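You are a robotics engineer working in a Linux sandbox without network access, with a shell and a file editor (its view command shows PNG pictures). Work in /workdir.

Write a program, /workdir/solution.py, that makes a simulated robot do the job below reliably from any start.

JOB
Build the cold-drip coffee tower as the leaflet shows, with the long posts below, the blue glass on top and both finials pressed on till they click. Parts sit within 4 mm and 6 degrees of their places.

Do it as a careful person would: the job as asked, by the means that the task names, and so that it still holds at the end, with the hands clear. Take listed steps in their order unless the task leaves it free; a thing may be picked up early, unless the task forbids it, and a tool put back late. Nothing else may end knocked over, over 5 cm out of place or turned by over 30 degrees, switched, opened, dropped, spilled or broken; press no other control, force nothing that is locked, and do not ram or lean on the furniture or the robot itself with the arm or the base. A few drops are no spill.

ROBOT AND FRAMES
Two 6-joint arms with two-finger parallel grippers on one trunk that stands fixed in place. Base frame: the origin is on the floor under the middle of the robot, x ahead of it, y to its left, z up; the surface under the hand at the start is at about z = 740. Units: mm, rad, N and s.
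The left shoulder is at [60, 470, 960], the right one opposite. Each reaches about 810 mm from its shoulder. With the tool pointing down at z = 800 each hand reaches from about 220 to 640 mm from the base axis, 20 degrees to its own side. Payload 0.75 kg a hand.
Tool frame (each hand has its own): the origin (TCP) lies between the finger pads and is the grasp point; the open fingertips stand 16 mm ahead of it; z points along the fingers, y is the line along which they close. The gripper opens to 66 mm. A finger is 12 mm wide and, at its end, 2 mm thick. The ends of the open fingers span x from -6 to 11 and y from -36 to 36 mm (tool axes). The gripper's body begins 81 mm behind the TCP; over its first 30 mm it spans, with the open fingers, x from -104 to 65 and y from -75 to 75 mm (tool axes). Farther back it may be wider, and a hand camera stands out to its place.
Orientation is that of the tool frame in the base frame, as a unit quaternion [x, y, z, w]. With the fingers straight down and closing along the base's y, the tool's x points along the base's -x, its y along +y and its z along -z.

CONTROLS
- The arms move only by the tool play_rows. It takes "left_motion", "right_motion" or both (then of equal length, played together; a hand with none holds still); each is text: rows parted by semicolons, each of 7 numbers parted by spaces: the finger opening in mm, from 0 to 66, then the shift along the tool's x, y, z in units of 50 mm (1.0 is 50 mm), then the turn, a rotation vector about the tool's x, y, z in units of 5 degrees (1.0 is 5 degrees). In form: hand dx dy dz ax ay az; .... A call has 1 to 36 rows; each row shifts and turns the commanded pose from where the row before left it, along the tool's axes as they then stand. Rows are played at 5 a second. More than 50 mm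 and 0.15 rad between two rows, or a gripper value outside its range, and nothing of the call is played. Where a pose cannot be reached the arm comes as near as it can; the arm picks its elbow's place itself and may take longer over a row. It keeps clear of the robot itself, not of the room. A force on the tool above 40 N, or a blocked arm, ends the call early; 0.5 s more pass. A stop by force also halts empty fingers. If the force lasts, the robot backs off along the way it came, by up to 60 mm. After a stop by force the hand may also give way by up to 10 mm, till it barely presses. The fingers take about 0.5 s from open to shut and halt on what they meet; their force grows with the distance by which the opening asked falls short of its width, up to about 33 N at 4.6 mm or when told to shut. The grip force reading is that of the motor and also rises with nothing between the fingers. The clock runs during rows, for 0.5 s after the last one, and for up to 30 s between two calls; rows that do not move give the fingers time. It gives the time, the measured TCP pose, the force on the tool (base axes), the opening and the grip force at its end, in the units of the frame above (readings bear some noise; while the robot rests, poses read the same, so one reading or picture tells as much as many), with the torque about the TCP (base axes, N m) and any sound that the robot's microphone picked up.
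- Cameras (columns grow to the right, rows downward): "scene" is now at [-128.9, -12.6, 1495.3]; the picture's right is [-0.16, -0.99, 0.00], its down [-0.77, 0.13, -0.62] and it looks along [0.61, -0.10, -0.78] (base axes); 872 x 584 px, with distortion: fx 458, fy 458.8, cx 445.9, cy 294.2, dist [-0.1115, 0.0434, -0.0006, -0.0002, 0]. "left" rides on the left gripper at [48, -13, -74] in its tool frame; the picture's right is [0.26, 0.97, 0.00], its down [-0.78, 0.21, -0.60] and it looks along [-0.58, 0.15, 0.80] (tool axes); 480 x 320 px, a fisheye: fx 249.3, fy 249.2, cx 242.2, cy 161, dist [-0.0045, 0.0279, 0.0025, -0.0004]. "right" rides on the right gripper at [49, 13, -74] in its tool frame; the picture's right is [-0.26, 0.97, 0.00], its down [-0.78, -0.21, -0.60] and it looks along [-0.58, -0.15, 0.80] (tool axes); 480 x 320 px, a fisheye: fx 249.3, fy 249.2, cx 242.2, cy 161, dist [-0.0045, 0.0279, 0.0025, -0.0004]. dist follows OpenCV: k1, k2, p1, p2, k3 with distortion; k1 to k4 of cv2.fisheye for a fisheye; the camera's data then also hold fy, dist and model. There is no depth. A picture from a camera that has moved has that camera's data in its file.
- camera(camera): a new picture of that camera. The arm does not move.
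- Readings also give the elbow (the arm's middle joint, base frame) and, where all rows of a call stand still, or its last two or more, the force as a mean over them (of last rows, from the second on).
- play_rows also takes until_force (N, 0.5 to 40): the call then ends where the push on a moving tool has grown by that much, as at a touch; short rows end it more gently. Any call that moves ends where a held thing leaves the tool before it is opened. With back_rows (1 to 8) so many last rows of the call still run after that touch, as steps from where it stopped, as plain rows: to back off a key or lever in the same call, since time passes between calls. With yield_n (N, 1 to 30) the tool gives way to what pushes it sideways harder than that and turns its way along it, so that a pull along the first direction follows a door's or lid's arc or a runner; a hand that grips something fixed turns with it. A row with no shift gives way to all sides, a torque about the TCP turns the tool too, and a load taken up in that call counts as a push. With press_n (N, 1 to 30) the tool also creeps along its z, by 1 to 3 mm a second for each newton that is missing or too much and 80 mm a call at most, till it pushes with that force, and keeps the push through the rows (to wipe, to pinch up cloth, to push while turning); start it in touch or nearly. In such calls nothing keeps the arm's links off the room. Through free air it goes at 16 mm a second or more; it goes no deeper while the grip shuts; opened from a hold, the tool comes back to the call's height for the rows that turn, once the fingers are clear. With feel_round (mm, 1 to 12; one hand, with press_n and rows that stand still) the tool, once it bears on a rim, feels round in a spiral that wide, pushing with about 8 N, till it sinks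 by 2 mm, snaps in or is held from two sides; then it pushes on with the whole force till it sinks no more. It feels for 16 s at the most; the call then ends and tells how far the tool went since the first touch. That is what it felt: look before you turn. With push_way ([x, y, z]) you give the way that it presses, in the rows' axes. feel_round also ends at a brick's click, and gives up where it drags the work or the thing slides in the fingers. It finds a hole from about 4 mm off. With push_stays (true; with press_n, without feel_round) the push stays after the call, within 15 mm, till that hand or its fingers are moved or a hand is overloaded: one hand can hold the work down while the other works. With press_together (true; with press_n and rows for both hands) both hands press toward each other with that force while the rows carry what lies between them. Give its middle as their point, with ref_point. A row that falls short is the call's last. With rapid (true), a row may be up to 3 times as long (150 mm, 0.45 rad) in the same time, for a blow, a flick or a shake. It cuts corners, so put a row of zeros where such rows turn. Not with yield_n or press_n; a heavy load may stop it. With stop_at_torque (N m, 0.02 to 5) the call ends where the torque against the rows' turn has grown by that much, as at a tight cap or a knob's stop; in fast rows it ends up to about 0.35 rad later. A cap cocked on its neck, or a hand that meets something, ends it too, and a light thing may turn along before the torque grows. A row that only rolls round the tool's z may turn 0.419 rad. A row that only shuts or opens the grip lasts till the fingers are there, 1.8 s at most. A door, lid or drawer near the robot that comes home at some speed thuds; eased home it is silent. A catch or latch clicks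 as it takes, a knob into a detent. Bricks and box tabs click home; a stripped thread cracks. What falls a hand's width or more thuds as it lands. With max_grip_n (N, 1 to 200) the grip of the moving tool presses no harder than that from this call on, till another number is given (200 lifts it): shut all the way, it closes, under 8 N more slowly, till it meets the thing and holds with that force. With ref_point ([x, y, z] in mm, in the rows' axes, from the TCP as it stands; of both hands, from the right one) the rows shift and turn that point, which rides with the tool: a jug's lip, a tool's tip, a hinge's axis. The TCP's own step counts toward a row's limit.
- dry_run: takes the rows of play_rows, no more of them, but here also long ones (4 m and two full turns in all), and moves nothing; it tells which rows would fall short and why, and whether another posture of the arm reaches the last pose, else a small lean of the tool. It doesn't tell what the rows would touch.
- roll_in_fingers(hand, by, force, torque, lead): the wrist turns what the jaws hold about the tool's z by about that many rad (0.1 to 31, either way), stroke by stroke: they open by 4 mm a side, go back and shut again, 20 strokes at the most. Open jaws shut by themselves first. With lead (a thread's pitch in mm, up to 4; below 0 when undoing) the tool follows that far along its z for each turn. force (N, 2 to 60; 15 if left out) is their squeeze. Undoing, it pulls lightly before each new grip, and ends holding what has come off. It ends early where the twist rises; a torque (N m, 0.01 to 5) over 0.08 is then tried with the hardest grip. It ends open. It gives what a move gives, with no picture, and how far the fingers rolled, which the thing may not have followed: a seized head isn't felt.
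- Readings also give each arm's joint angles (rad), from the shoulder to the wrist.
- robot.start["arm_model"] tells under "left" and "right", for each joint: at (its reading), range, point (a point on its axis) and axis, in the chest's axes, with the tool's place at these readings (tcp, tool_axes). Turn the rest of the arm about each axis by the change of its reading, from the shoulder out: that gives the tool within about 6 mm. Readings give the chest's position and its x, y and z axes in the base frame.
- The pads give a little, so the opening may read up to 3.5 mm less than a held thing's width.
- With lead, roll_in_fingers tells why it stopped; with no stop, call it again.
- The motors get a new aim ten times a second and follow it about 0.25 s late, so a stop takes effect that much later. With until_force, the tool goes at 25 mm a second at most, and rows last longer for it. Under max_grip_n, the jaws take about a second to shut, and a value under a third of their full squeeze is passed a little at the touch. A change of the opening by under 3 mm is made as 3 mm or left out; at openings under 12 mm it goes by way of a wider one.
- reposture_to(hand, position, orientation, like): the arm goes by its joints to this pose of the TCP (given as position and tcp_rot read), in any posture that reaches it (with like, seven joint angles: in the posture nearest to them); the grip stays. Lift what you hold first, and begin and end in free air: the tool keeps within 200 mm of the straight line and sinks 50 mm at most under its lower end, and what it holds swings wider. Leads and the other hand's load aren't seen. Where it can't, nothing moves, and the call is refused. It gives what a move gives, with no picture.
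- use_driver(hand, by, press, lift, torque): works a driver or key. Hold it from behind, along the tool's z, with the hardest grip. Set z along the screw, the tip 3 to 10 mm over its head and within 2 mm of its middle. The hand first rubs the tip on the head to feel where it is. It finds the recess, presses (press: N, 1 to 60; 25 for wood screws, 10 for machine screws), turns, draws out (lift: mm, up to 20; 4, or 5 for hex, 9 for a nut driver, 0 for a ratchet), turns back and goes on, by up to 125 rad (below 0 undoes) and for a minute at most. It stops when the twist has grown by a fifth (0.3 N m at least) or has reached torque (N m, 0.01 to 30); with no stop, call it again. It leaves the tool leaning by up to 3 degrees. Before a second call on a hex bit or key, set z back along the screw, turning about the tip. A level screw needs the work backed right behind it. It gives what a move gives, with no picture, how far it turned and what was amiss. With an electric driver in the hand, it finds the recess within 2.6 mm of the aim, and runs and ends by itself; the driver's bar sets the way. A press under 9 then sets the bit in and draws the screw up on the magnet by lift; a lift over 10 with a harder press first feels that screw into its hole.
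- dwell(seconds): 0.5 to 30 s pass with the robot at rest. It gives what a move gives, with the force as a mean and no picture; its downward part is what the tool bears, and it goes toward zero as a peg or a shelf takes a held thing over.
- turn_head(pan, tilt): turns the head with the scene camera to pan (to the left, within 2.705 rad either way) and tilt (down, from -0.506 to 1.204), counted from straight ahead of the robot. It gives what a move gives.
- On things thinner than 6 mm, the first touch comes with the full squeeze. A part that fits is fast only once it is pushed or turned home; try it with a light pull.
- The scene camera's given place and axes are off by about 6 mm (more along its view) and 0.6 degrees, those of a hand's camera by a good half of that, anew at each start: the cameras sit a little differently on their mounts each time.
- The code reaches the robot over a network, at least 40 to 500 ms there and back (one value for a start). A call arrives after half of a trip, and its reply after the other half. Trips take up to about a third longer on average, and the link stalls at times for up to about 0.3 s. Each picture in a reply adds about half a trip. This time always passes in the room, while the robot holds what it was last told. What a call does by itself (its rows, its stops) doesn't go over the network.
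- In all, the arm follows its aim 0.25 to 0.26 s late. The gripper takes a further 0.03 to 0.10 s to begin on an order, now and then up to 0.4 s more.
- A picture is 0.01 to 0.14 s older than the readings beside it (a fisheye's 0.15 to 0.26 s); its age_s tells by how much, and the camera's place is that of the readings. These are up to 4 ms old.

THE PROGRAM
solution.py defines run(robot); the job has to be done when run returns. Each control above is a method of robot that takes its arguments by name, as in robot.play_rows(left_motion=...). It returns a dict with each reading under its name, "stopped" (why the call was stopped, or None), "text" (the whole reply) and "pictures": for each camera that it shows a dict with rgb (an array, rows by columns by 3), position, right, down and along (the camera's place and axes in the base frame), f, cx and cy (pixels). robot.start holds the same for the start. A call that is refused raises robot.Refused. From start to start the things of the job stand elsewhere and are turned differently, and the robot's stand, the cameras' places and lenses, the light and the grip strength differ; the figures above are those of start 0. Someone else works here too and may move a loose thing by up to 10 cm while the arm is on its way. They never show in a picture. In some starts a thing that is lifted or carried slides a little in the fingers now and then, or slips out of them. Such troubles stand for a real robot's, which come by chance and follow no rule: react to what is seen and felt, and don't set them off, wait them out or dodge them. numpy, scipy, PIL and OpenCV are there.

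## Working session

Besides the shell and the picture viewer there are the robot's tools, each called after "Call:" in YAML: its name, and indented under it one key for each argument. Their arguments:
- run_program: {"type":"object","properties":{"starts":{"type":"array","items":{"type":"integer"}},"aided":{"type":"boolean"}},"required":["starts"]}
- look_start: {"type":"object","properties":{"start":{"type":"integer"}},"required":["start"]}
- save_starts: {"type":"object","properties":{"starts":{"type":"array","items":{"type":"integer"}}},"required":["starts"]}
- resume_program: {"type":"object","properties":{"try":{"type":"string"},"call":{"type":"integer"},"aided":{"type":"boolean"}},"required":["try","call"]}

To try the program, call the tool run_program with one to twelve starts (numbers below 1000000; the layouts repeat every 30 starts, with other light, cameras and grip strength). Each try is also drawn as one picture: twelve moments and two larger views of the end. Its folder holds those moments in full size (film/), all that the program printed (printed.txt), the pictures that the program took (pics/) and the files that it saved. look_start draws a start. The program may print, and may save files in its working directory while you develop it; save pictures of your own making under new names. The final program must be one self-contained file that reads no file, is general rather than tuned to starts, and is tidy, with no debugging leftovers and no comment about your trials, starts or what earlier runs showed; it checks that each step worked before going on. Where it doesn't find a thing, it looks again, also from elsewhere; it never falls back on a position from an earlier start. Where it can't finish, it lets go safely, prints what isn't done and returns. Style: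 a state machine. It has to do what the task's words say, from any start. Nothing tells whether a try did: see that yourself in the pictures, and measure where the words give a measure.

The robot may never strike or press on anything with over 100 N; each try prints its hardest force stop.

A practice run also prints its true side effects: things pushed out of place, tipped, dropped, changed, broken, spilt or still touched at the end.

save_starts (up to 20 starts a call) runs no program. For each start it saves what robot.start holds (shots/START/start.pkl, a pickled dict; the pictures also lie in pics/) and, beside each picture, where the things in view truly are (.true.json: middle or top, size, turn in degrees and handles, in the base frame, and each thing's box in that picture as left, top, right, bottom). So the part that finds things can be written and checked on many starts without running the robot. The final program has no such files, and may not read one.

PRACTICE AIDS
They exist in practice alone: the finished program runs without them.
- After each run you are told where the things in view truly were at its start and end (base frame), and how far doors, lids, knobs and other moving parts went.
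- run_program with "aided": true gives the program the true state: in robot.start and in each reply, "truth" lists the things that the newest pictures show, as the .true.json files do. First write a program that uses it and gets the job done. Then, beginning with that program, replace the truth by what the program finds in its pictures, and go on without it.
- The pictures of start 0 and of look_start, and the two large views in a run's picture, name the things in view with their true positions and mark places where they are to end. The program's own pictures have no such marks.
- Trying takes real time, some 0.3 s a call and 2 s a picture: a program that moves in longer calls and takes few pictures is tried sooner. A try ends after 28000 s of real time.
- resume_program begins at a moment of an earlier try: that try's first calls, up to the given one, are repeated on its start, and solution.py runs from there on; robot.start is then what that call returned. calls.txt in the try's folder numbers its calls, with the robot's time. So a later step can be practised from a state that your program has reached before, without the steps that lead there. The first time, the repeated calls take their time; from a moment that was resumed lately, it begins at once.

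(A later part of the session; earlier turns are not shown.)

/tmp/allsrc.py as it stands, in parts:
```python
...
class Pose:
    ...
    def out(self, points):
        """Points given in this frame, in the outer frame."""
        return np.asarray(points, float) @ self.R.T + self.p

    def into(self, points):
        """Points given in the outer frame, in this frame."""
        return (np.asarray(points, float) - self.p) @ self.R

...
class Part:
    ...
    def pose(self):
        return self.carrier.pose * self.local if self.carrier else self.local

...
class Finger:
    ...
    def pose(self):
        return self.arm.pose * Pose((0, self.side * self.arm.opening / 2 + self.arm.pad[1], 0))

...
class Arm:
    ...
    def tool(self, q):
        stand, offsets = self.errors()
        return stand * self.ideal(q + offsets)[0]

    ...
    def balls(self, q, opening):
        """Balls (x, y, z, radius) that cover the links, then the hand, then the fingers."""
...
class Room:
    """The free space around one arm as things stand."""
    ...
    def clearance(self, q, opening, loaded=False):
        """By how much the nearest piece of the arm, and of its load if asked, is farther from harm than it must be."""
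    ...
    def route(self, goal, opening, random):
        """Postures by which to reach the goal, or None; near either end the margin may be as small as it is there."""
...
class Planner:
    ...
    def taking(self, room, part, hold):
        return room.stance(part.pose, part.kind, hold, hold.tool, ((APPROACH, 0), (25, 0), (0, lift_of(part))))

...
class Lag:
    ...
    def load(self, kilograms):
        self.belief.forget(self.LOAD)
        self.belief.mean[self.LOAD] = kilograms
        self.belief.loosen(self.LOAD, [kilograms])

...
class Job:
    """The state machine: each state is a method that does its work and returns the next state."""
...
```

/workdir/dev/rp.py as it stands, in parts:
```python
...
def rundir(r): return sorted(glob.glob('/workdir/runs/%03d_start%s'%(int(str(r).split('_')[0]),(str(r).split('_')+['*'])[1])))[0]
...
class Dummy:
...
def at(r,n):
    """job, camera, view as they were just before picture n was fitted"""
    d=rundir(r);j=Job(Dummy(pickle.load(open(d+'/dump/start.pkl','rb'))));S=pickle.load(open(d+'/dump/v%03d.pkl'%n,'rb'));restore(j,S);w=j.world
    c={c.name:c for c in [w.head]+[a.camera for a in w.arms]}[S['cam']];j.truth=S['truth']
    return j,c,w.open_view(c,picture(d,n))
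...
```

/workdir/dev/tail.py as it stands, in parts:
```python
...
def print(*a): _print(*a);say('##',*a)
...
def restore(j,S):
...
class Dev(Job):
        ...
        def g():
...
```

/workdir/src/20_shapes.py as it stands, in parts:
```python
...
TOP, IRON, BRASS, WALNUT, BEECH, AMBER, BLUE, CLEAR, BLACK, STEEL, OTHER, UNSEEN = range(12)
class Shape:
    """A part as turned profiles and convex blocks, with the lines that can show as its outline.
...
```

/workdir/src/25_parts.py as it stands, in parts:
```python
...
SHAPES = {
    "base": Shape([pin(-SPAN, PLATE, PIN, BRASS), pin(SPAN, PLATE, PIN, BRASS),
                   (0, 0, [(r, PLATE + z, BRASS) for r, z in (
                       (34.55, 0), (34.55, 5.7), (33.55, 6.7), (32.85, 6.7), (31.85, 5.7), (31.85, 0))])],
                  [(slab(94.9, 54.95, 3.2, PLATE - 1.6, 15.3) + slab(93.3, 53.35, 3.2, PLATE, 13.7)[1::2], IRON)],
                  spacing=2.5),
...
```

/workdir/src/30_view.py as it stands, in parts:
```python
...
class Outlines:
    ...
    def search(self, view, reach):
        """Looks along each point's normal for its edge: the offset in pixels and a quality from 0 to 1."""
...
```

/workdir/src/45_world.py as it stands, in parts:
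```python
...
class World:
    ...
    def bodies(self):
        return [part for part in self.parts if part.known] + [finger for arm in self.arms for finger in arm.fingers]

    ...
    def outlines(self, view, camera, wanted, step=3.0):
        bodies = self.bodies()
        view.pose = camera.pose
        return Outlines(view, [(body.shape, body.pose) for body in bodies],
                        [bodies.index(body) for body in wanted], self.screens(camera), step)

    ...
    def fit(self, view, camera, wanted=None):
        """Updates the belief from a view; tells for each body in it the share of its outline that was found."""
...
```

```bash
cd /workdir && cat runs/015_start19/out.txt | cut -c1-230; ls runs/015_start19; cat ov.py; cat dev/fake.py dev/ed.py dev/rp.py dev/lib.py
```

```text
SURVEY [0] call 0 t 0 real 0 
   2 4s mv L to [ 230.  520. 1020.] err [-0.3  0.5  2.1] dq [ -9  -7  -3   5   1 -14] F [4 1 2] w 65.9 g 0
   3 8s mv R to [ 230. -520. 1020.] err [-0.8 -0.4 -0.5] dq [-25  -4   4  19  -3 -33] F [3 0 2] w 65.9 g 0
   5 16s mv L to [353. 238. 968.] err [ 1.4 -2.6  0.7] dq [ 4  3 -7 -2 -4  7] F [-4  4 -2] w 65.9 g 0
   6 look L  | mean 94 of 12 
   7 20s mv L to [225. 235. 886.] err [ 1.9 -0.   2.7] dq [-3 -7 -3 -4  3 -3] F [ 3 -5  0] w 65.9 g 0
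   8 look L  | mean 96 of 13 
   9 23s mv L to [442.  73. 830.] err [-0.9 -1.3  1.2] dq [ 3 -2 -2 -2  3  6] F [-4  5  2] w 65.9 g 0
   10 look L  | mean 93 of 8 
   11 29s mv L to [ 230.  520. 1020.] err [ 1.9 -0.  -1.9] dq [-10   9   1  12  -7 -19] F [5 2 3] w 65.9 g 0
   12 32s mv R to [ 353. -239.  967.] err [-1.3  3.8  0.3] dq [10  2 -3  0 -2 10] F [-3 -3  1] w 65.9 g 0
   13 look R  | mean 94 of 8 
   14 35s mv R to [ 225. -235.  885.] err [1.4 2.5 2.3] dq [-1 -1 -8  5  1  6] F [ 4  4 -1] w 65.9 g 0
   15 look R  | mean 95 of 14 
   16 39s mv R to [428. -40. 829.] err [-3.2  3.7  0.2] dq [  7   2  -7  10   5 -10] F [-4 -5  2] w 65.9 g 0
   17 look R  | mean 98 of 8 
   18 44s mv R to [ 230. -520. 1020.] err [-0.7 -1.  -0.5] dq [-10  -5   5   3  -4  -8] F [4 0 2] w 65.9 g 0
   left offsets [-11.2  -5.5  -8.3  59.7  33.1  74.2] pad [2.5 0.2 6. ]
   right offsets [ 16.4   1.7  -2.5 -81.7  25.6  40.1] pad [2.5 0.  6. ]
   [('base', [516.0, 7.0]), ('board', [524.0, 244.0]), ('long ', [530.0, 319.0]), ('long ', [526.0, 269.0]), ('short', [522.0, 219.0]), ('short', [518.0, 169.0]), ('bridg', [315.0, 360.0]), ('bridg', [426.0, 254.0]), ('blue ', [48
TAKE_STOCK [0] call 18 t 44 real 76 
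   19 look S  | mean 95 of 19 
LOOK_AHEAD [0] call 19 t 44 real 79 
CHOOSE [0] call 19 t 44 real 81 
APPROACH [0] call 19 t 44 real 81 carafe right pitch 30 w 60 side 0 stop None at [ 524.3 -207.8  740. ]
   20 52s mv R to [ 485. -190.  820.] err [-0.1 -0.2 -0.7] dq [ 0 -1  7 -8 -8 10] F [0 0 1] w 65.9 g 0
   21 look R caraf 92 | err [-6.6 -7.7  0. ] tilt 0 | mean 92 of 5 
   22 54s mv R to [ 506. -199.  801.] err [-1.5  0.8 -1.2] dq [ 4  2  2 -4  1  5] F [-4 -3  2] w 65.9 g 0
   23 look R caraf 96 | err [-6.5 -7.6  0. ] tilt 0 | mean 96 of 4 
   24 56s mv R to [ 524. -207.  784.] err [1.5 1.2 0.7] dq [  1   4 -10   0   6  -1] F [-5 -3  3] w 65.9 g 0
   25 58s mv R to [ 524. -207.  784.] err [0.8 0.7 0.8] dq [ 1  1 -4 -4  3  3] F [ 6  5 -4] w 65.9 g 0
GRASP [0] call 25 t 58 real 100 
   27 60s mv R to [ 525. -207.  811.] err [-0.1  0.8  2.1] dq [ 0 -4 -2  7  2 -1] F [ 4  4 -4] w 59.2 g 32
   28 look R caraf 99 | err [-5.8 -6.6  0. ] tilt 0 | mean 95 of 4 
CARRY [0] call 28 t 60 real 107 
   29 66s mv L to [445.  75. 798.] err [-1.8 -2.6  1.5] dq [ 4 -1  0 -9 -7 19] F [-4  3  4] w 65.9 g 0
   30 70s mv R to [517.   8. 835.] err [-1.5 -2.  -2.6] dq [ -1  -7  22  -1 -14   3] F [0 1 1] w 59.2 g 33
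ALIGN [0] call 30 t 70 real 124 
   31 look R caraf 98 off [-1.7 -2.2 26.3] (2.8) sig [0.9 0.7 0.7] lean 0.3 inhand [ 2.4  0.1 -0. ] | err [-5.1 -7.8 -0.2] tilt 1 | mean 86 of 8 bridg:50
   32 look L caraf 95 off [-1.3 -2.  26.4] (2.4) sig [0.6 0.5 0.5] lean 0.4 inhand [ 2.6  0.2 -0.1] | err [-5.1 -7.   0.9] tilt 1 | mean 91 of 10 
   33 74s mv R to [517.   8. 824.] err [-1.6 -1.5  0. ] dq [ 0 -9 16 -1 -5  3] F [-6 -6  0] w 59.2 g 33
   34 look R caraf 98 off [-1.4 -2.1 17.4] (2.5) sig [0.5 0.4 0.4] lean 0.3 inhand [ 2.6  0.1 -0.1] | err [-4.8 -7.8 -0.1] tilt 0 | mean 83 of 7 finge:51
   35 look L caraf 92 off [-1.3 -2.  17.4] (2.4) sig [0.4 0.4 0.4] lean 0.2 inhand [ 2.5  0.1 -0.1] | err [-4.8 -7.7 -0.1] tilt 0 | mean 88 of 10 
   36 77s mv R to [517.   8. 817.] err [0.6 0.  1. ] dq [ 0  0 -4 -4  3  0] F [-7 -7  2] w 59.2 g 33
   37 look R caraf 96 off [ 0.5 -0.5 10.7] (0.7) sig [0.4 0.3 0.4] lean 0.2 inhand [ 2.5  0.1 -0. ] | err [-5.1 -7.1 -0.8] tilt 1 | mean 88 of 7 
   38 look L caraf 93 off [ 0.6 -0.4 10.9] (0.7) sig [0.4 0.3 0.3] lean 0.2 inhand [ 2.5  0.1 -0.1] | err [-5.1 -8.  -0.6] tilt 1 | mean 89 of 10 finge:59
INSERT [0] call 38 t 77 real 149 
   39 80s mv R to [518.   8. 806.] err [-0.5  0.1  1.1] dq [ 1 -6  9 -2 -7 10] F [-6 -7  3] w 59.2 g 33
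   40 look R caraf 88 off [-0.5 -0.5 -0.1] (0.7) sig [0.8 0.6 0.6] lean 0.3 inhand [ 2.5  0.1 -0.1] | err [-4.9 -7.4  0.4] tilt 1 | mean 87 of 7 
   41 look L caraf 92 off [-0.2 -0.2 -0.1] (0.3) sig [0.6 0.5 0.5] lean 0.3 inhand [2.5 0.1 0.1] | err [-4.8 -7.1  0.4] tilt 1 | mean 88 of 10 finge:59
   42 83s mv R to [517.   8. 805.] err [-0.2  0.4  1.9] dq [ 0 -3  1  3  1 -2] F [-6 -7  2] w 59.2 g 33
   43 look R caraf 88 off [-0.2  0.1 -0.4] (0.2) sig [0.8 0.7 0.6] lean 0.1 inhand [2.5 0.2 0.1] | err [-4.9 -7.7  0.1] tilt 0 | mean 84 of 7 
   44 look L caraf 96 off [-0.2  0.1 -0.3] (0.2) sig [0.6 0.5 0.5] lean 0.2 inhand [2.6 0.2 0.1] | err [-4.9 -7.6  0.2] tilt 0 | mean 88 of 10 finge:59
RELEASE [0] call 44 t 83 real 166 
   46 88s mv R to [484. -19. 840.] err [ 2.7 -0.9  2.2] dq [-5 -2 -3  4 -1 -3] F [ 7  7 -3] w 65.9 g 0
INSPECT [0] call 46 t 88 real 172 
   47 look L caraf 97 | err [-4.9 -7.6  0.3] tilt 0 | mean 93 of 11 
   48 look R caraf 86 | err [-5.2 -7.5  0.1] tilt 0 | mean 93 of 8 
   seated carafe [-0.1  0.  -0.4] lean 0.4
TAKE_STOCK [1] call 48 t 88 real 175 
   49 look S caraf 93 | err [-5.2 -7.4  0.1] tilt 0 | mean 93 of 14 
LOOK_AHEAD [1] call 49 t 88 real 177 
CHOOSE [1] call 49 t 88 real 179 
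APPROACH [1] call 49 t 88 real 180 long post left pitch 40 w 19 side 1 stop None at [526.3 268.8 749.7]
   50 98s mv L to [515. 233. 886.] err [-0.9 -2.8  2.9] dq [ 6 -3 -4 -2  4  5] F [-9  8  1] w 35.9 g 0
   51 look L long  78 | err [-2.6 -7.   0.2] tilt 0 | mean 94 of 8 
   52 101s mv L to [521. 251. 863.] err [ 0.6  0.5 -0.3] dq [-1 -2  5 -2 -7  2] F [ 7 -7 -2] w 35.9 g 0
   53 look L long  74 | err [-2.6 -7.   0.2] tilt 0 | mean 94 of 8 
   54 103s mv L to [526. 267. 844.] err [ 0.9 -0.6  1.2] dq [ 1  0 -3 -3  0  1] F [ 1 -2  2] w 35.9 g 0
   55 105s mv L to [526. 267. 844.] err [-1.9  0.2 -3.2] dq [1 7 0 2 5 1] F [-6  4  2] w 35.9 g 0
GRASP [1] call 55 t 105 real 198 
   57 108s mv L to [525. 267. 883.] err [-0.7  0.8  1.1] dq [-1 -3  2  0  4  0] F [ 1  0 -4] w 18.5 g 33
   58 look L long  58 off [-58.  269.9  26.7] (276.0) sig [0.6 1.8 0.6] lean 0.7 inhand [2.9 0.1 0.5] | err [-3.2 -9.  -5.3] tilt 1 | mean 90 of 6 long:58
CARRY [1] call 58 t 108 real 206 
   59 112s mv R to [ 511. -102.  859.] err [-0.3  1.8  0.1] dq [  1   2  -1  20   0 -23] F [ 7  3 -3] w 65.9 g 0
   60 118s mv L to [583.  -3. 896.] err [0.6 0.9 3.5] dq [-2 -3 -5  3  9  0] F [-10   9   0] w 18.5 g 33
ALIGN [1] call 60 t 118 real 222 
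   61 look L long  60 off [-2.7  1.3 42. ] (3.0) sig [1.5 1.2 0.5] lean 0.7 inhand [3.3 0.1 0.3] | err [-6.3 -6.  -6. ] tilt 0 | mean 83 of 5 
   62 look R long  71 off [-0.3 -1.2 41.5] (1.2) sig [0.4 0.4 0.4] lean 0.4 inhand [2.4 0.3 1.4] | err [-5.9 -7.6 -6.5] tilt 0 | mean 88 of 10 
   63 121s mv L to [583.  -1. 885.] err [0.8 0.1 2.1] dq [-1 -4  3  3 -5  0] F [ 1 -1  2] w 18.5 g 33
   64 look L long  62 off [-0.5 -0.1 29.4] (0.5) sig [0.4 0.4 0.4] lean 0.3 inhand [2.5 0.3 1.4] | err [-5.1 -7.7 -6.6] tilt 0 | mean 84 of 5 
   65 look R long  73 off [-0.6 -0.1 29.2] (0.6) sig [0.3 0.4 0.3] lean 0.3 inhand [2.5 0.3 1.4] | err [-5.2 -7.6 -5.8] tilt 0 | mean 87 of 10 board:57
   66 124s mv L to [582.  -2. 879.] err [1.7 0.1 1.8] dq [-1  2 -8 -2  2  1] F [-7  6  1] w 18.5 g 33
   67 look L long  63 off [ 0.9  0.4 22. ] (0.9) sig [0.3 0.4 0.4] lean 0.2 inhand [2.5 0.3 1.3] | err [-5.  -7.5 -6. ] tilt 0 | mean 85 of 5 
   68 look R long  78 off [ 0.9  0.3 21.9] (0.9) sig [0.3 0.4 0.3] lean 0.3 inhand [2.6 0.3 1.3] | err [-5.  -7.5 -6.1] tilt 0 | mean 87 of 10 board:53
   69 128s mv L to [582.  -2. 878.] err [ 0.9  0.8 -1.8] dq [ -1   8 -12  -3  12   0] F [-8  8  0] w 18.5 g 33
   70 look L long  60 off [-0.6  2.2 18.5] (2.3) sig [0.3 0.4 0.4] lean 0.4 inhand [2.6 0.2 1.3] | err [-5.  -7.1 -6.5] tilt 0 | mean 83 of 5 
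   71 look R long  77 off [-0.4  1.9 18.6] (2.0) sig [0.3 0.3 0.3] lean 0.4 inhand [2.6 0.3 1.3] | err [-5.8 -7.3 -6.4] tilt 0 | mean 90 of 9 
   72 131s mv L to [582.  -2. 879.] err [ 1.2  0.1 -1.2] dq [-1  6 -7 -1  1  2] F [10 -9 -2] w 18.5 g 33
   73 look L long  62 off [-0.1  0.2 19.3] (0.3) sig [0.3 0.4 0.4] lean 0.0 inhand [2.6 0.2 1.3] | err [-5.7 -7.5 -6.7] tilt 0 | mean 84 of 5 
   74 look R long  78 off [-0.1  0.2 19.2] (0.3) sig [0.3 0.3 0.3] lean 0.1 inhand [2.6 0.2 1.3] | err [-5.7 -7.5 -6.8] tilt 0 | mean 92 of 9 
INSERT [1] call 74 t 131 real 256 
   75 134s mv L to [582.  -2. 867.] err [-0.9  0.2  0.6] dq [-1 -5  8 10 -3 -8] F [-2  2  3] w 18.5 g 32
   76 look L long  58 off [-3.8  1.6  9.7] (4.2) sig [1.4 1.2 0.4] lean 0.9 inhand [2.8 0.2 0.8] | err [-6.5 -6.8 -6.3] tilt 0 | mean 85 of 5 long:58
   77 look R long  75 off [-2.1  0.3  9.5] (2.1) sig [0.4 0.4 0.3] lean 0.1 inhand [2.5 0.3 1.2] | err [-5.8 -7.3 -6.5] tilt 0 | mean 91 of 9 
   78 137s mv L to [582.  -2. 857.] err [-0.1 -1.1  0.6] dq [ 0  0 -1  7 -4 -7] F [ 3 -3  2] w 18.5 g 33
   79 look L long  59 off [-1.2  1.1 -1. ] (1.6) sig [1.4 1.1 0.5] lean 0.5 inhand [2.8 0.2 0.9] | err [-5.8 -7.3 -7. ] tilt 1 | mean 89 of 5 long:59
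   80 look R long  74 off [ 0.4 -0.3 -1.3] (0.5) sig [0.4 0.4 0.3] lean 0.8 inhand [2.7 0.2 1.1] | err [-5.3 -7.7 -6.3] tilt 1 | mean 90 of 9 
RELEASE [1] call 80 t 137 real 274 
   82 142s mv L to [556.  22. 899.] err [-0.7  0.8 -2.6] dq [ 1  2  3 -7  1  8] F [10 -9 -1] w 36.3 g 0
INSPECT [1] call 82 t 142 real 281 
   83 look L long  86 | err [-6.3 -7.8  0.8] tilt 0 | mean 95 of 7 
   84 look R long  80 | err [-5.9 -8.   0.7] tilt 0 | mean 91 of 10 
   seated long post [-0.1 -0.2 -0.3] lean 0.2
TAKE_STOCK [2] call 84 t 142 real 285 
   85 look S long  86 | err [-5.9 -8.   0.7] tilt 0 | mean 96 of 16 
LOOK_AHEAD [2] call 85 t 142 real 288 
CHOOSE [2] call 85 t 142 real 291 
APPROACH [2] call 85 t 142 real 291 long post left pitch 20 w 19 side -1 stop None at [529.9 318.8 749.7]
   86 152s mv L to [513. 326. 896.] err [-2.3 -0.2 -1.7] dq [ -2  -4  14  16 -13 -13] F [ 5 -1 -2] w 36.3 g 0
   87 look L long  8 | err [  5.5 -13.4  -0.8] tilt 10 | mean 83 of 8 long:8
## trouble: the long post is not where it was
RECOVER [2] call 87 t 152 real 302 
END real 302 /workdir/runs/015_start19 True
calls.txt
dump
film
film.png
out.txt
ov
pics
printed.txt
solution.py
import sys,glob,cv2,numpy as np
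# ov.py run cols scale n1 n2 ...   (rN = raw picture)
d=sorted(glob.glob('/workdir/runs/%03d_start%s'%(int(sys.argv[1].split('_')[0]),(sys.argv[1].split('_')+['*'])[1])))[0];cols=int(sys.argv[2]);sc=float(sys.argv[3]);ims=[]
for n in sys.argv[4:]:
    if n[0]=='r':
        f=[f for f in sorted(glob.glob(d+'/pics/*.png')) if '/000_' not in f][[int(f[-7:-4]) for f in sorted(glob.glob(d+'/dump/v*.pkl'))].index(int(n[1:]))];im=cv2.imread(f)
        if 'scene' not in f: im=cv2.resize((255*(im[::-1,::-1]/255.)**.8).astype(np.uint8),None,fx=2,fy=2,interpolation=cv2.INTER_CUBIC)
    elif n[0]=='f': im=cv2.imread(sorted(glob.glob(d+'/film/*'))[int(n[1:])])
    else: im=cv2.imread(d+'/ov/%03d.jpg'%int(n))
    ims.append(cv2.resize(im,(int(960*sc),int(640*sc)),interpolation=cv2.INTER_AREA))
while len(ims)%cols: ims.append(ims[0]*0)
cv2.imwrite('/workdir/pics/a.png',np.vstack([np.hstack(ims[i:i+cols]) for i in range(0,len(ims),cols)]))
"""Runs the state machine against a faultless kinematic robot, with the eyes stubbed."""
from lib import *
from multiprocessing import Pool
class Fake:
    class Refused(Exception): pass
    def __init__(s,start):
        s.start=start;s.r=dict(start);s.w=World(start);s.cmd={a.name:a.read_pose for a in s.w.arms};s.rows=0;s.calls=0;s.pics=0
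    def turn_head(s,**k): pass
    def play_rows(s,**k):
        for a in s.w.arms:
            m=k.get(a.name+'_motion')
            if not m: continue
            for row in m.split(';'):
                v=np.array(row.split(),float);assert length(v[1:4])<=1.001 and length(v[4:])*5*DEGREE<.151
                s.cmd[a.name]=s.cmd[a.name]*Pose(v[1:4]*50,turn(v[4:]*5*DEGREE));s.rows+=1
                q=a.joints(s.cmd[a.name],a.q)
                if q is None: s.job.notes.append('IKFAIL');continue
                if np.abs(q-a.q).max()>.45: s.job.notes.append('JUMP%.1f'%np.abs(q-a.q).max())
                a.q=q
            p=a.tool(a.q);s.r=dict(s.r);s.calls+=1
            s.r.update({a.name+'_position':p.p,a.name+'_tcp_rot':Rotation.from_matrix(p.R).as_quat(),a.name+'_joint angles':np.insert(a.q,2,0),a.name+'_gripper_width':v[0] if v[0]>0 else s.job.hold.width,'stopped':None})
        return s.r
class Blind(Job):
    def __init__(s,robot,n):
        super().__init__(robot);robot.job=s;s.n=n;s.notes=[]
        for v in s.servos.values(): v.lag.belief.mean*=0;v.lag.belief.cov*=0;v.lag.load=lambda k:0
        w=s.world;w.fit=lambda *a,**k:{p:1 for p in w.parts};w.map_table=lambda v:s.map()
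    def snap(s,c): s.robot.pics+=1
    def search(s,*a):
        w=s.world
        if w.base.known: return
        for p,t in zip(w.parts,truth_world(s.n).parts):
            if t.carrier is None: p.put(t.pose,on_table(0))
    def map(s):
        w=s.world;t=truth_world(s.n);v=t.open_view(t.head,start_of(s.n)['pictures']['scene']);t.fit(v,t.head);t.map_table(v)
        w.bare_table=t.bare_table;w.floor=TABLE;w.backdrop=t.backdrop
        for t in start_truth(s.n):
            if 'leaf' in t['name']:
                P=Pose([*t['centre'][:2],740],about_z(np.radians(t['yaw']+90)))
                w.backdrop=P.out([(-100+.4*z,y,z) for z in range(0,280,12) for y in range(-210,211,10)])
    def approach(s):
        r=super().approach();h=s.hold
        s.notes.append('%s:%s%d%s'%(s.part.kind[:3],s.arm.name[0].upper(),round(np.degrees(np.arccos(-h.tool.R[2,2]))),'~'*(s.stop is not None)+'r'*(h.width==11.8)));return r
    def post(s,o,b):
        r=super().post(o,b)
        d=length(o.camera.pose.p-s.goal().p)
        if not r or d>330: s.notes.append('(obs %s %.0f)'%(r,d))
        return r
def job(n):
    t0=time.time();r=Fake(start_of(n));j=Blind(r,n)
    import io,contextlib
    with contextlib.redirect_stdout(io.StringIO()) as o: j.run()
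    return '%d t%.0f sim%.0f pics%d %s %s'%(n,time.time()-t0,r.rows*.2+r.calls*.8,r.pics,' '.join(j.notes),o.getvalue().replace('the tower is built','').strip())
if __name__=='__main__':
    for x in Pool(2).imap(job,list(map(int,sys.argv[1:])) or range(30),1): print(x,flush=True)
def sub(p,a,b,n=1):
    p='/workdir/'+p;s=open(p).read(); assert s.count(a)>=1,(p,a); open(p,'w').write(s.replace(a,b) if n==0 else s.replace(a,b,n))
def between(p,a,b,new):
    p='/workdir/'+p;s=open(p).read();i=s.index(a);j=s.index(b,i) if b else len(s);open(p,'w').write(s[:i]+new+s[j:])
M,SH,PA,V,B,W,P,D,J=('src/%s.py'%n for n in '10_math 20_shapes 25_parts 30_view 40_bodies 45_world 50_plan 55_drive 60_job'.split())
from lib import *
_t=open('/workdir/dev/tail.py').read();exec(_t[_t.index('def state_of'):_t.index('def keep')])
def rundir(r): return sorted(glob.glob('/workdir/runs/%03d_start%s'%(int(str(r).split('_')[0]),(str(r).split('_')+['*'])[1])))[0]
def picture(d,n):
    f=[f for f in sorted(glob.glob(d+'/pics/*.png')) if '/000_' not in f][[int(f[-7:-4]) for f in sorted(glob.glob(d+'/dump/v*.pkl'))].index(n)];p=json.load(open(f[:-3]+'json'));p['rgb']=cv2.imread(f)[...,::-1].copy();return p
class Dummy:
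    def __init__(s,st): s.start=st
def at(r,n):
    """job, camera, view as they were just before picture n was fitted"""
    d=rundir(r);j=Job(Dummy(pickle.load(open(d+'/dump/start.pkl','rb'))));S=pickle.load(open(d+'/dump/v%03d.pkl'%n,'rb'));restore(j,S);w=j.world
    c={c.name:c for c in [w.head]+[a.camera for a in w.arms]}[S['cam']];j.truth=S['truth']
    return j,c,w.open_view(c,picture(d,n))
def views(r): return [int(f[-7:-4]) for f in sorted(glob.glob(rundir(r)+'/dump/v*.pkl'))]
import glob,pickle,json,os,sys,time
_src=''.join(open(f).read() for f in sorted(glob.glob('/workdir/src/*.py')))
open('/tmp/allsrc.py','w').write(_src)
exec(compile(_src,'/tmp/allsrc.py','exec'))
exec(open('/workdir/dev/common.py').read())
cv2.setNumThreads(1)
def start_truth(s):
    s%=30;T=[]
    for c in('scene','left','right'):
        for t in json.load(open(f'/workdir/shots/{s}/pics/000_{c}.true.json'))['things']:
            if not any(u['name']==t['name'] and u['centre']==t['centre'] for u in T): T.append(t)
    return T
def start_of(s): return pickle.load(open(f'/workdir/shots/{s}/start.pkl','rb'))
def truth_bodies(T):
    return [(NAMES[t['name']],Pose([*t['centre'][:2],740+RACK*(t['foot_top_z'][0]>745)],about_z(np.radians(t['yaw'])))) for t in T if t['name'] in NAMES]
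def truth_world(s,start=None):
    w=World(start or start_of(s))
    B=truth_bodies(start_truth(s));ps=[p for k,p in B if k=='long post'];qs=[p for k,p in B if k=='short post']
    B=[(k,p) for k,p in B if k!='board']+[('board',Pose(np.mean([p.p for p in ps+qs],0)*(1,1,0)+(0,0,740),ps[0].R))]
    for k,p in B:
        P=[x for x in w.parts if x.kind==k and x.anchor is None]
        if P: P[0].put(p,on_table(.4,.006))
    return w
def grid(ims,cols,path='/workdir/pics/a.png'):
    ims=list(ims)
    h=max(i.shape[0] for i in ims);w=max(i.shape[1] for i in ims)
    ims=[cv2.copyMakeBorder(i,0,h-i.shape[0],0,w-i.shape[1],0) for i in ims]
    while len(ims)%cols: ims.append(ims[0]*0)
    cv2.imwrite(path,np.vstack([np.hstack(ims[i:i+cols]) for i in range(0,len(ims),cols)]))
```

```bash
cd /workdir && python3 ov.py 15 3 0.62 51 53 58 83 85 87 && python3 - <<'E'
import pickle,glob
for f in sorted(glob.glob('runs/015_start19/dump/v*.pkl')):
    S=pickle.load(open(f,'rb'))
    n=int(f[-7:-4])
    if n>=49: print(n,S['cam'],[(t['centre'],t['tilt'],t['foot_top_z']) for t in S['truth'] if 'long' in t['name']])
E
```

```text
49 scene [([532.0, 325.0, 817.0], 0, [750.0, 885.0]), ([529.0, 276.0, 817.0], 0, [750.0, 885.0])]
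51 left [([532.0, 325.0, 817.0], 0, [750.0, 885.0]), ([529.0, 276.0, 817.0], 0, [750.0, 885.0])]
53 left [([532.0, 325.0, 817.0], 0, [750.0, 885.0]), ([529.0, 276.0, 817.0], 0, [750.0, 885.0])]
58 left [([532.0, 326.0, 817.0], 0, [750.0, 885.0]), ([528.0, 277.0, 860.0], 1, [793.0, 928.0])]
61 left [([532.0, 326.0, 817.0], 0, [750.0, 885.0]), ([588.0, 5.0, 876.0], 0, [808.0, 943.0])]
62 right [([532.0, 326.0, 817.0], 0, [750.0, 885.0]), ([589.0, 5.0, 876.0], 0, [808.0, 943.0])]
64 left [([532.0, 326.0, 817.0], 0, [750.0, 885.0]), ([588.0, 6.0, 864.0], 0, [796.0, 931.0])]
65 right [([532.0, 326.0, 817.0], 0, [750.0, 885.0]), ([588.0, 6.0, 863.0], 0, [796.0, 931.0])]
67 left [([532.0, 326.0, 817.0], 0, [750.0, 885.0]), ([589.0, 6.0, 856.0], 0, [789.0, 924.0])]
68 right [([532.0, 326.0, 817.0], 0, [750.0, 885.0]), ([589.0, 6.0, 856.0], 0, [789.0, 924.0])]
70 left [([532.0, 326.0, 817.0], 0, [750.0, 885.0]), ([588.0, 7.0, 853.0], 0, [785.0, 921.0])]
71 right [([532.0, 326.0, 817.0], 0, [750.0, 885.0]), ([589.0, 7.0, 853.0], 0, [785.0, 921.0])]
73 left [([532.0, 326.0, 817.0], 0, [750.0, 885.0]), ([589.0, 6.0, 854.0], 0, [786.0, 921.0])]
74 right [([532.0, 326.0, 817.0], 0, [750.0, 885.0]), ([589.0, 6.0, 854.0], 0, [786.0, 921.0])]
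76 left [([532.0, 326.0, 817.0], 0, [750.0, 885.0]), ([587.0, 6.0, 844.0], 0, [777.0, 912.0])]
77 right [([532.0, 326.0, 817.0], 0, [750.0, 885.0]), ([587.0, 6.0, 844.0], 0, [777.0, 912.0])]
79 left [([532.0, 326.0, 817.0], 0, [750.0, 885.0]), ([588.0, 6.0, 834.0], 1, [766.0, 901.0])]
80 right [([532.0, 326.0, 817.0], 0, [750.0, 885.0]), ([588.0, 6.0, 833.0], 1, [766.0, 901.0])]
83 left [([532.0, 326.0, 817.0], 0, [750.0, 885.0]), ([589.0, 6.0, 827.0], 0, [760.0, 895.0])]
84 right [([532.0, 326.0, 817.0], 0, [750.0, 885.0]), ([589.0, 6.0, 827.0], 0, [760.0, 895.0])]
85 scene [([532.0, 326.0, 817.0], 0, [750.0, 885.0]), ([589.0, 6.0, 827.0], 0, [760.0, 895.0])]
87 left [([524.0, 332.0, 818.0], 10, [749.0, 887.0]), ([589.0, 6.0, 827.0], 0, [760.0, 895.0])]
```

View /workdir/pics/a.png

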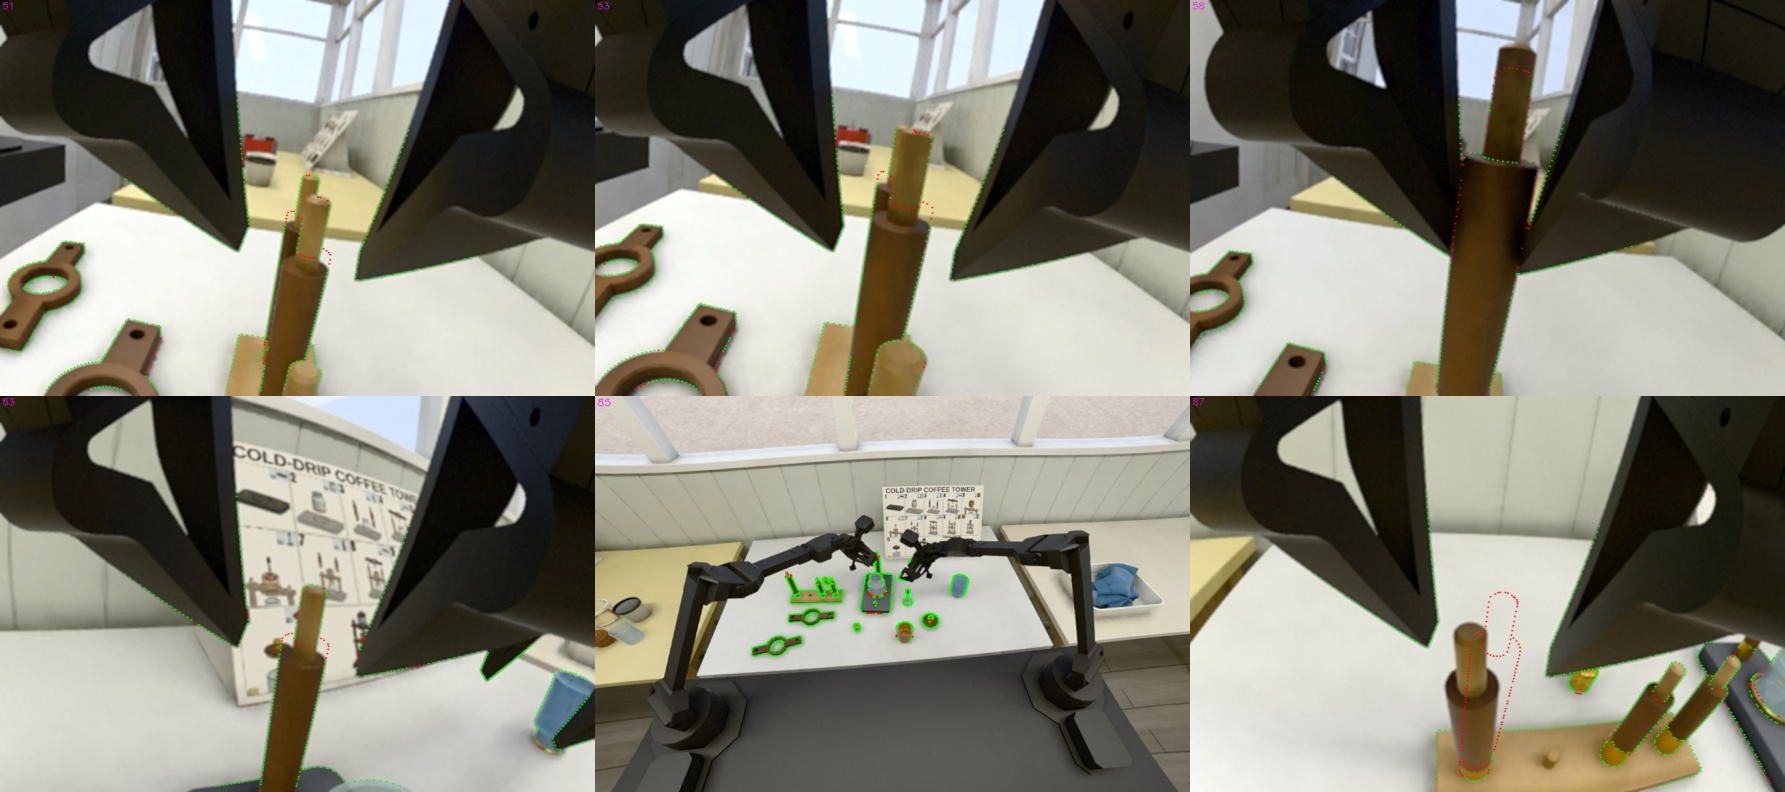

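```bash
cd /workdir && tail -4 runs/015_start19/calls.txt | cut -c1-400; cat > dev/t6.py <<'E'
from rp import *
d=rundir(15);j=Job(Dummy(pickle.load(open(d+'/dump/start.pkl','rb'))));restore(j,pickle.load(open(d+'/dump/s085_approach.pkl','rb')))
part,arm,hold=j.part,j.arm,j.hold
st=j.planner.taking(j.planner.room(arm,part),part,hold)
room=Room(j.world,arm,part)
way=room.route(st.postures[1],hold.opening,j.world.random)
print(arm.pose.p,[arm.tool(q).p for q in way])
sk=cKDTree(part.pose.out(part.shape.skin))
q0=arm.q
for q in way:
    for t in np.linspace(0,1,12):
        x=q0+t*(q-q0);b=arm.balls(x,hold.opening);g=sk.query(b[:,:3])[0]-b[:,3]
        print(arm.tool(x).p,'%.1f'%room.clearance(x,hold.opening),g.min().round(1),g.argmin())
    q0=q
E
cd dev; export OMP_NUM_THREADS=1; python3 t6.py
```

```text
84 143.6 s camera
85 144.5 s camera
86 151.5 s play_rows
87 151.7 s camera
[554.31  22.31 896.21] [array([554.31,  22.31, 896.21]), array([512.82, 325.89, 895.9 ]), array([512.82, 325.89, 895.9 ])]
[554.31  22.31 896.21] 23.9 191.4 21
[554.31  22.31 896.21] 23.9 191.4 21
[554.31  22.31 896.21] 23.9 191.4 21
[554.31  22.31 896.21] 23.9 191.4 21
[554.31  22.31 896.21] 23.9 191.4 21
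[554.31  22.31 896.21] 23.9 191.4 21
[554.31  22.31 896.21] 23.9 191.4 21
[554.31  22.31 896.21] 23.9 191.4 21
[554.31  22.31 896.21] 23.9 191.4 21
[554.31  22.31 896.21] 23.9 191.4 21
[554.31  22.31 896.21] 23.9 191.4 21
[554.31  22.31 896.21] 23.9 191.4 21
[554.31  22.31 896.21] 23.9 191.4 21
[560.47  51.36 897.04] 35.2 167.6 21
[564.57  80.57 897.73] 56.6 144.7 21
[566.62 109.77 898.27] 67.1 123.1 21
[566.62 138.82 898.65] 65.1 103.5 21
[564.61 167.58 898.86] 50.9 87.0 21
[560.61 195.89 898.88] 47.4 73.0 39
[554.68 223.61 898.71] 42.5 53.5 39
[546.86 250.6  898.34] 39.6 37.0 37
[537.22 276.73 897.75] 49.0 17.3 35
[525.85 301.87 896.94] 67.1 -2.1 34
[512.82 325.89 895.9 ] 67.1 16.4 26
[512.82 325.89 895.9 ] 67.1 16.4 26
[512.82 325.89 895.9 ] 67.1 16.4 26
[512.82 325.89 895.9 ] 67.1 16.4 26
[512.82 325.89 895.9 ] 67.1 16.4 26
[512.82 325.89 895.9 ] 67.1 16.4 26
[512.82 325.89 895.9 ] 67.1 16.4 26
[512.82 325.89 895.9 ] 67.1 16.4 26
[512.82 325.89 895.9 ] 67.1 16.4 26
[512.82 325.89 895.9 ] 67.1 16.4 26
[512.82 325.89 895.9 ] 67.1 16.4 34
[512.82 325.89 895.9 ] 67.1 16.4 26
[512.82 325.89 895.9 ] 67.1 16.4 26
```

```bash
cd /workdir && cat > dev/t7.py <<'E'
from rp import *
import rp,lib
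def post2(height,ten,r=9.55,rt=4.9,fer=21.8):
    shoulder=height-ten
    return 0, 0, [(0, 0, BRASS), (9.6, 0, BRASS), (9.6, fer, BRASS), (r, fer, WALNUT), (r, shoulder, WALNUT),
                  (rt, shoulder, BEECH), (rt, height - 1.4, BEECH), (3.5, height, BEECH), (0, height, BEECH)]
for ten in (28,28.5,29,29.5,30,30.5):
    SHAPES['long post']=Shape([post2(135,ten)])
    out=[]
    for n in (51,53,83,84,9+1):
        j,c,v=at(15,n);w=j.world
        sh=w.fit(v,c)
        ps=[p for p in w.parts if p.kind=='long post' and p in sh]
        if not ps: continue
        o=w.outlines(v,c,ps,1.5);res,q=o.search(v,3)
        z=np.array([w.bodies()[k].pose.into(p)[2] for k,p in zip(o.owner,o.world)])
        m=(abs(z-(135-ten))<.05)&(q>.2);t=(z>133.5)&(q>.2)
        out.append('%d sh %.2f rim %.2f(%d) tip %.2f'%(n,np.mean([sh[p] for p in ps]),np.median(res[m]) if m.any() else 9,m.sum(),np.median(res[t]) if t.any() else 9))
    print(ten,' | '.join(out))
E
cd dev; export OMP_NUM_THREADS=1; python3 t7.py
```

```text
28 51 sh 0.83 rim -1.65(19) tip 1.23 | 53 sh 0.84 rim -1.87(21) tip -0.54 | 83 sh 0.91 rim -1.79(14) tip 0.22 | 84 sh 0.84 rim -2.20(15) tip -0.36
28.5 51 sh 0.87 rim -0.90(19) tip 1.38 | 53 sh 0.92 rim -0.43(21) tip -0.28 | 83 sh 0.91 rim -0.94(13) tip 0.24 | 84 sh 0.87 rim -1.72(15) tip -0.27
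29 51 sh 0.89 rim -0.15(20) tip 1.44 | 53 sh 0.92 rim 0.10(22) tip -0.44 | 83 sh 0.94 rim -0.45(14) tip 0.19 | 84 sh 0.89 rim -1.42(16) tip -0.29
29.5 51 sh 0.91 rim 0.11(20) tip 1.05 | 53 sh 0.91 rim 0.46(22) tip 2.54 | 83 sh 0.94 rim -0.17(12) tip 0.23 | 84 sh 0.90 rim -0.88(16) tip -0.29
30 51 sh 0.93 rim 0.47(21) tip 0.73 | 53 sh 0.92 rim 1.21(22) tip 1.30 | 83 sh 0.95 rim 0.12(13) tip -0.06 | 84 sh 0.90 rim -0.42(15) tip -0.35
30.5 51 sh 0.91 rim 0.99(20) tip 0.54 | 53 sh 0.84 rim 2.47(22) tip 1.45 | 83 sh 0.95 rim 0.64(13) tip -0.11 | 84 sh 0.91 rim 0.04(15) tip -0.47
```

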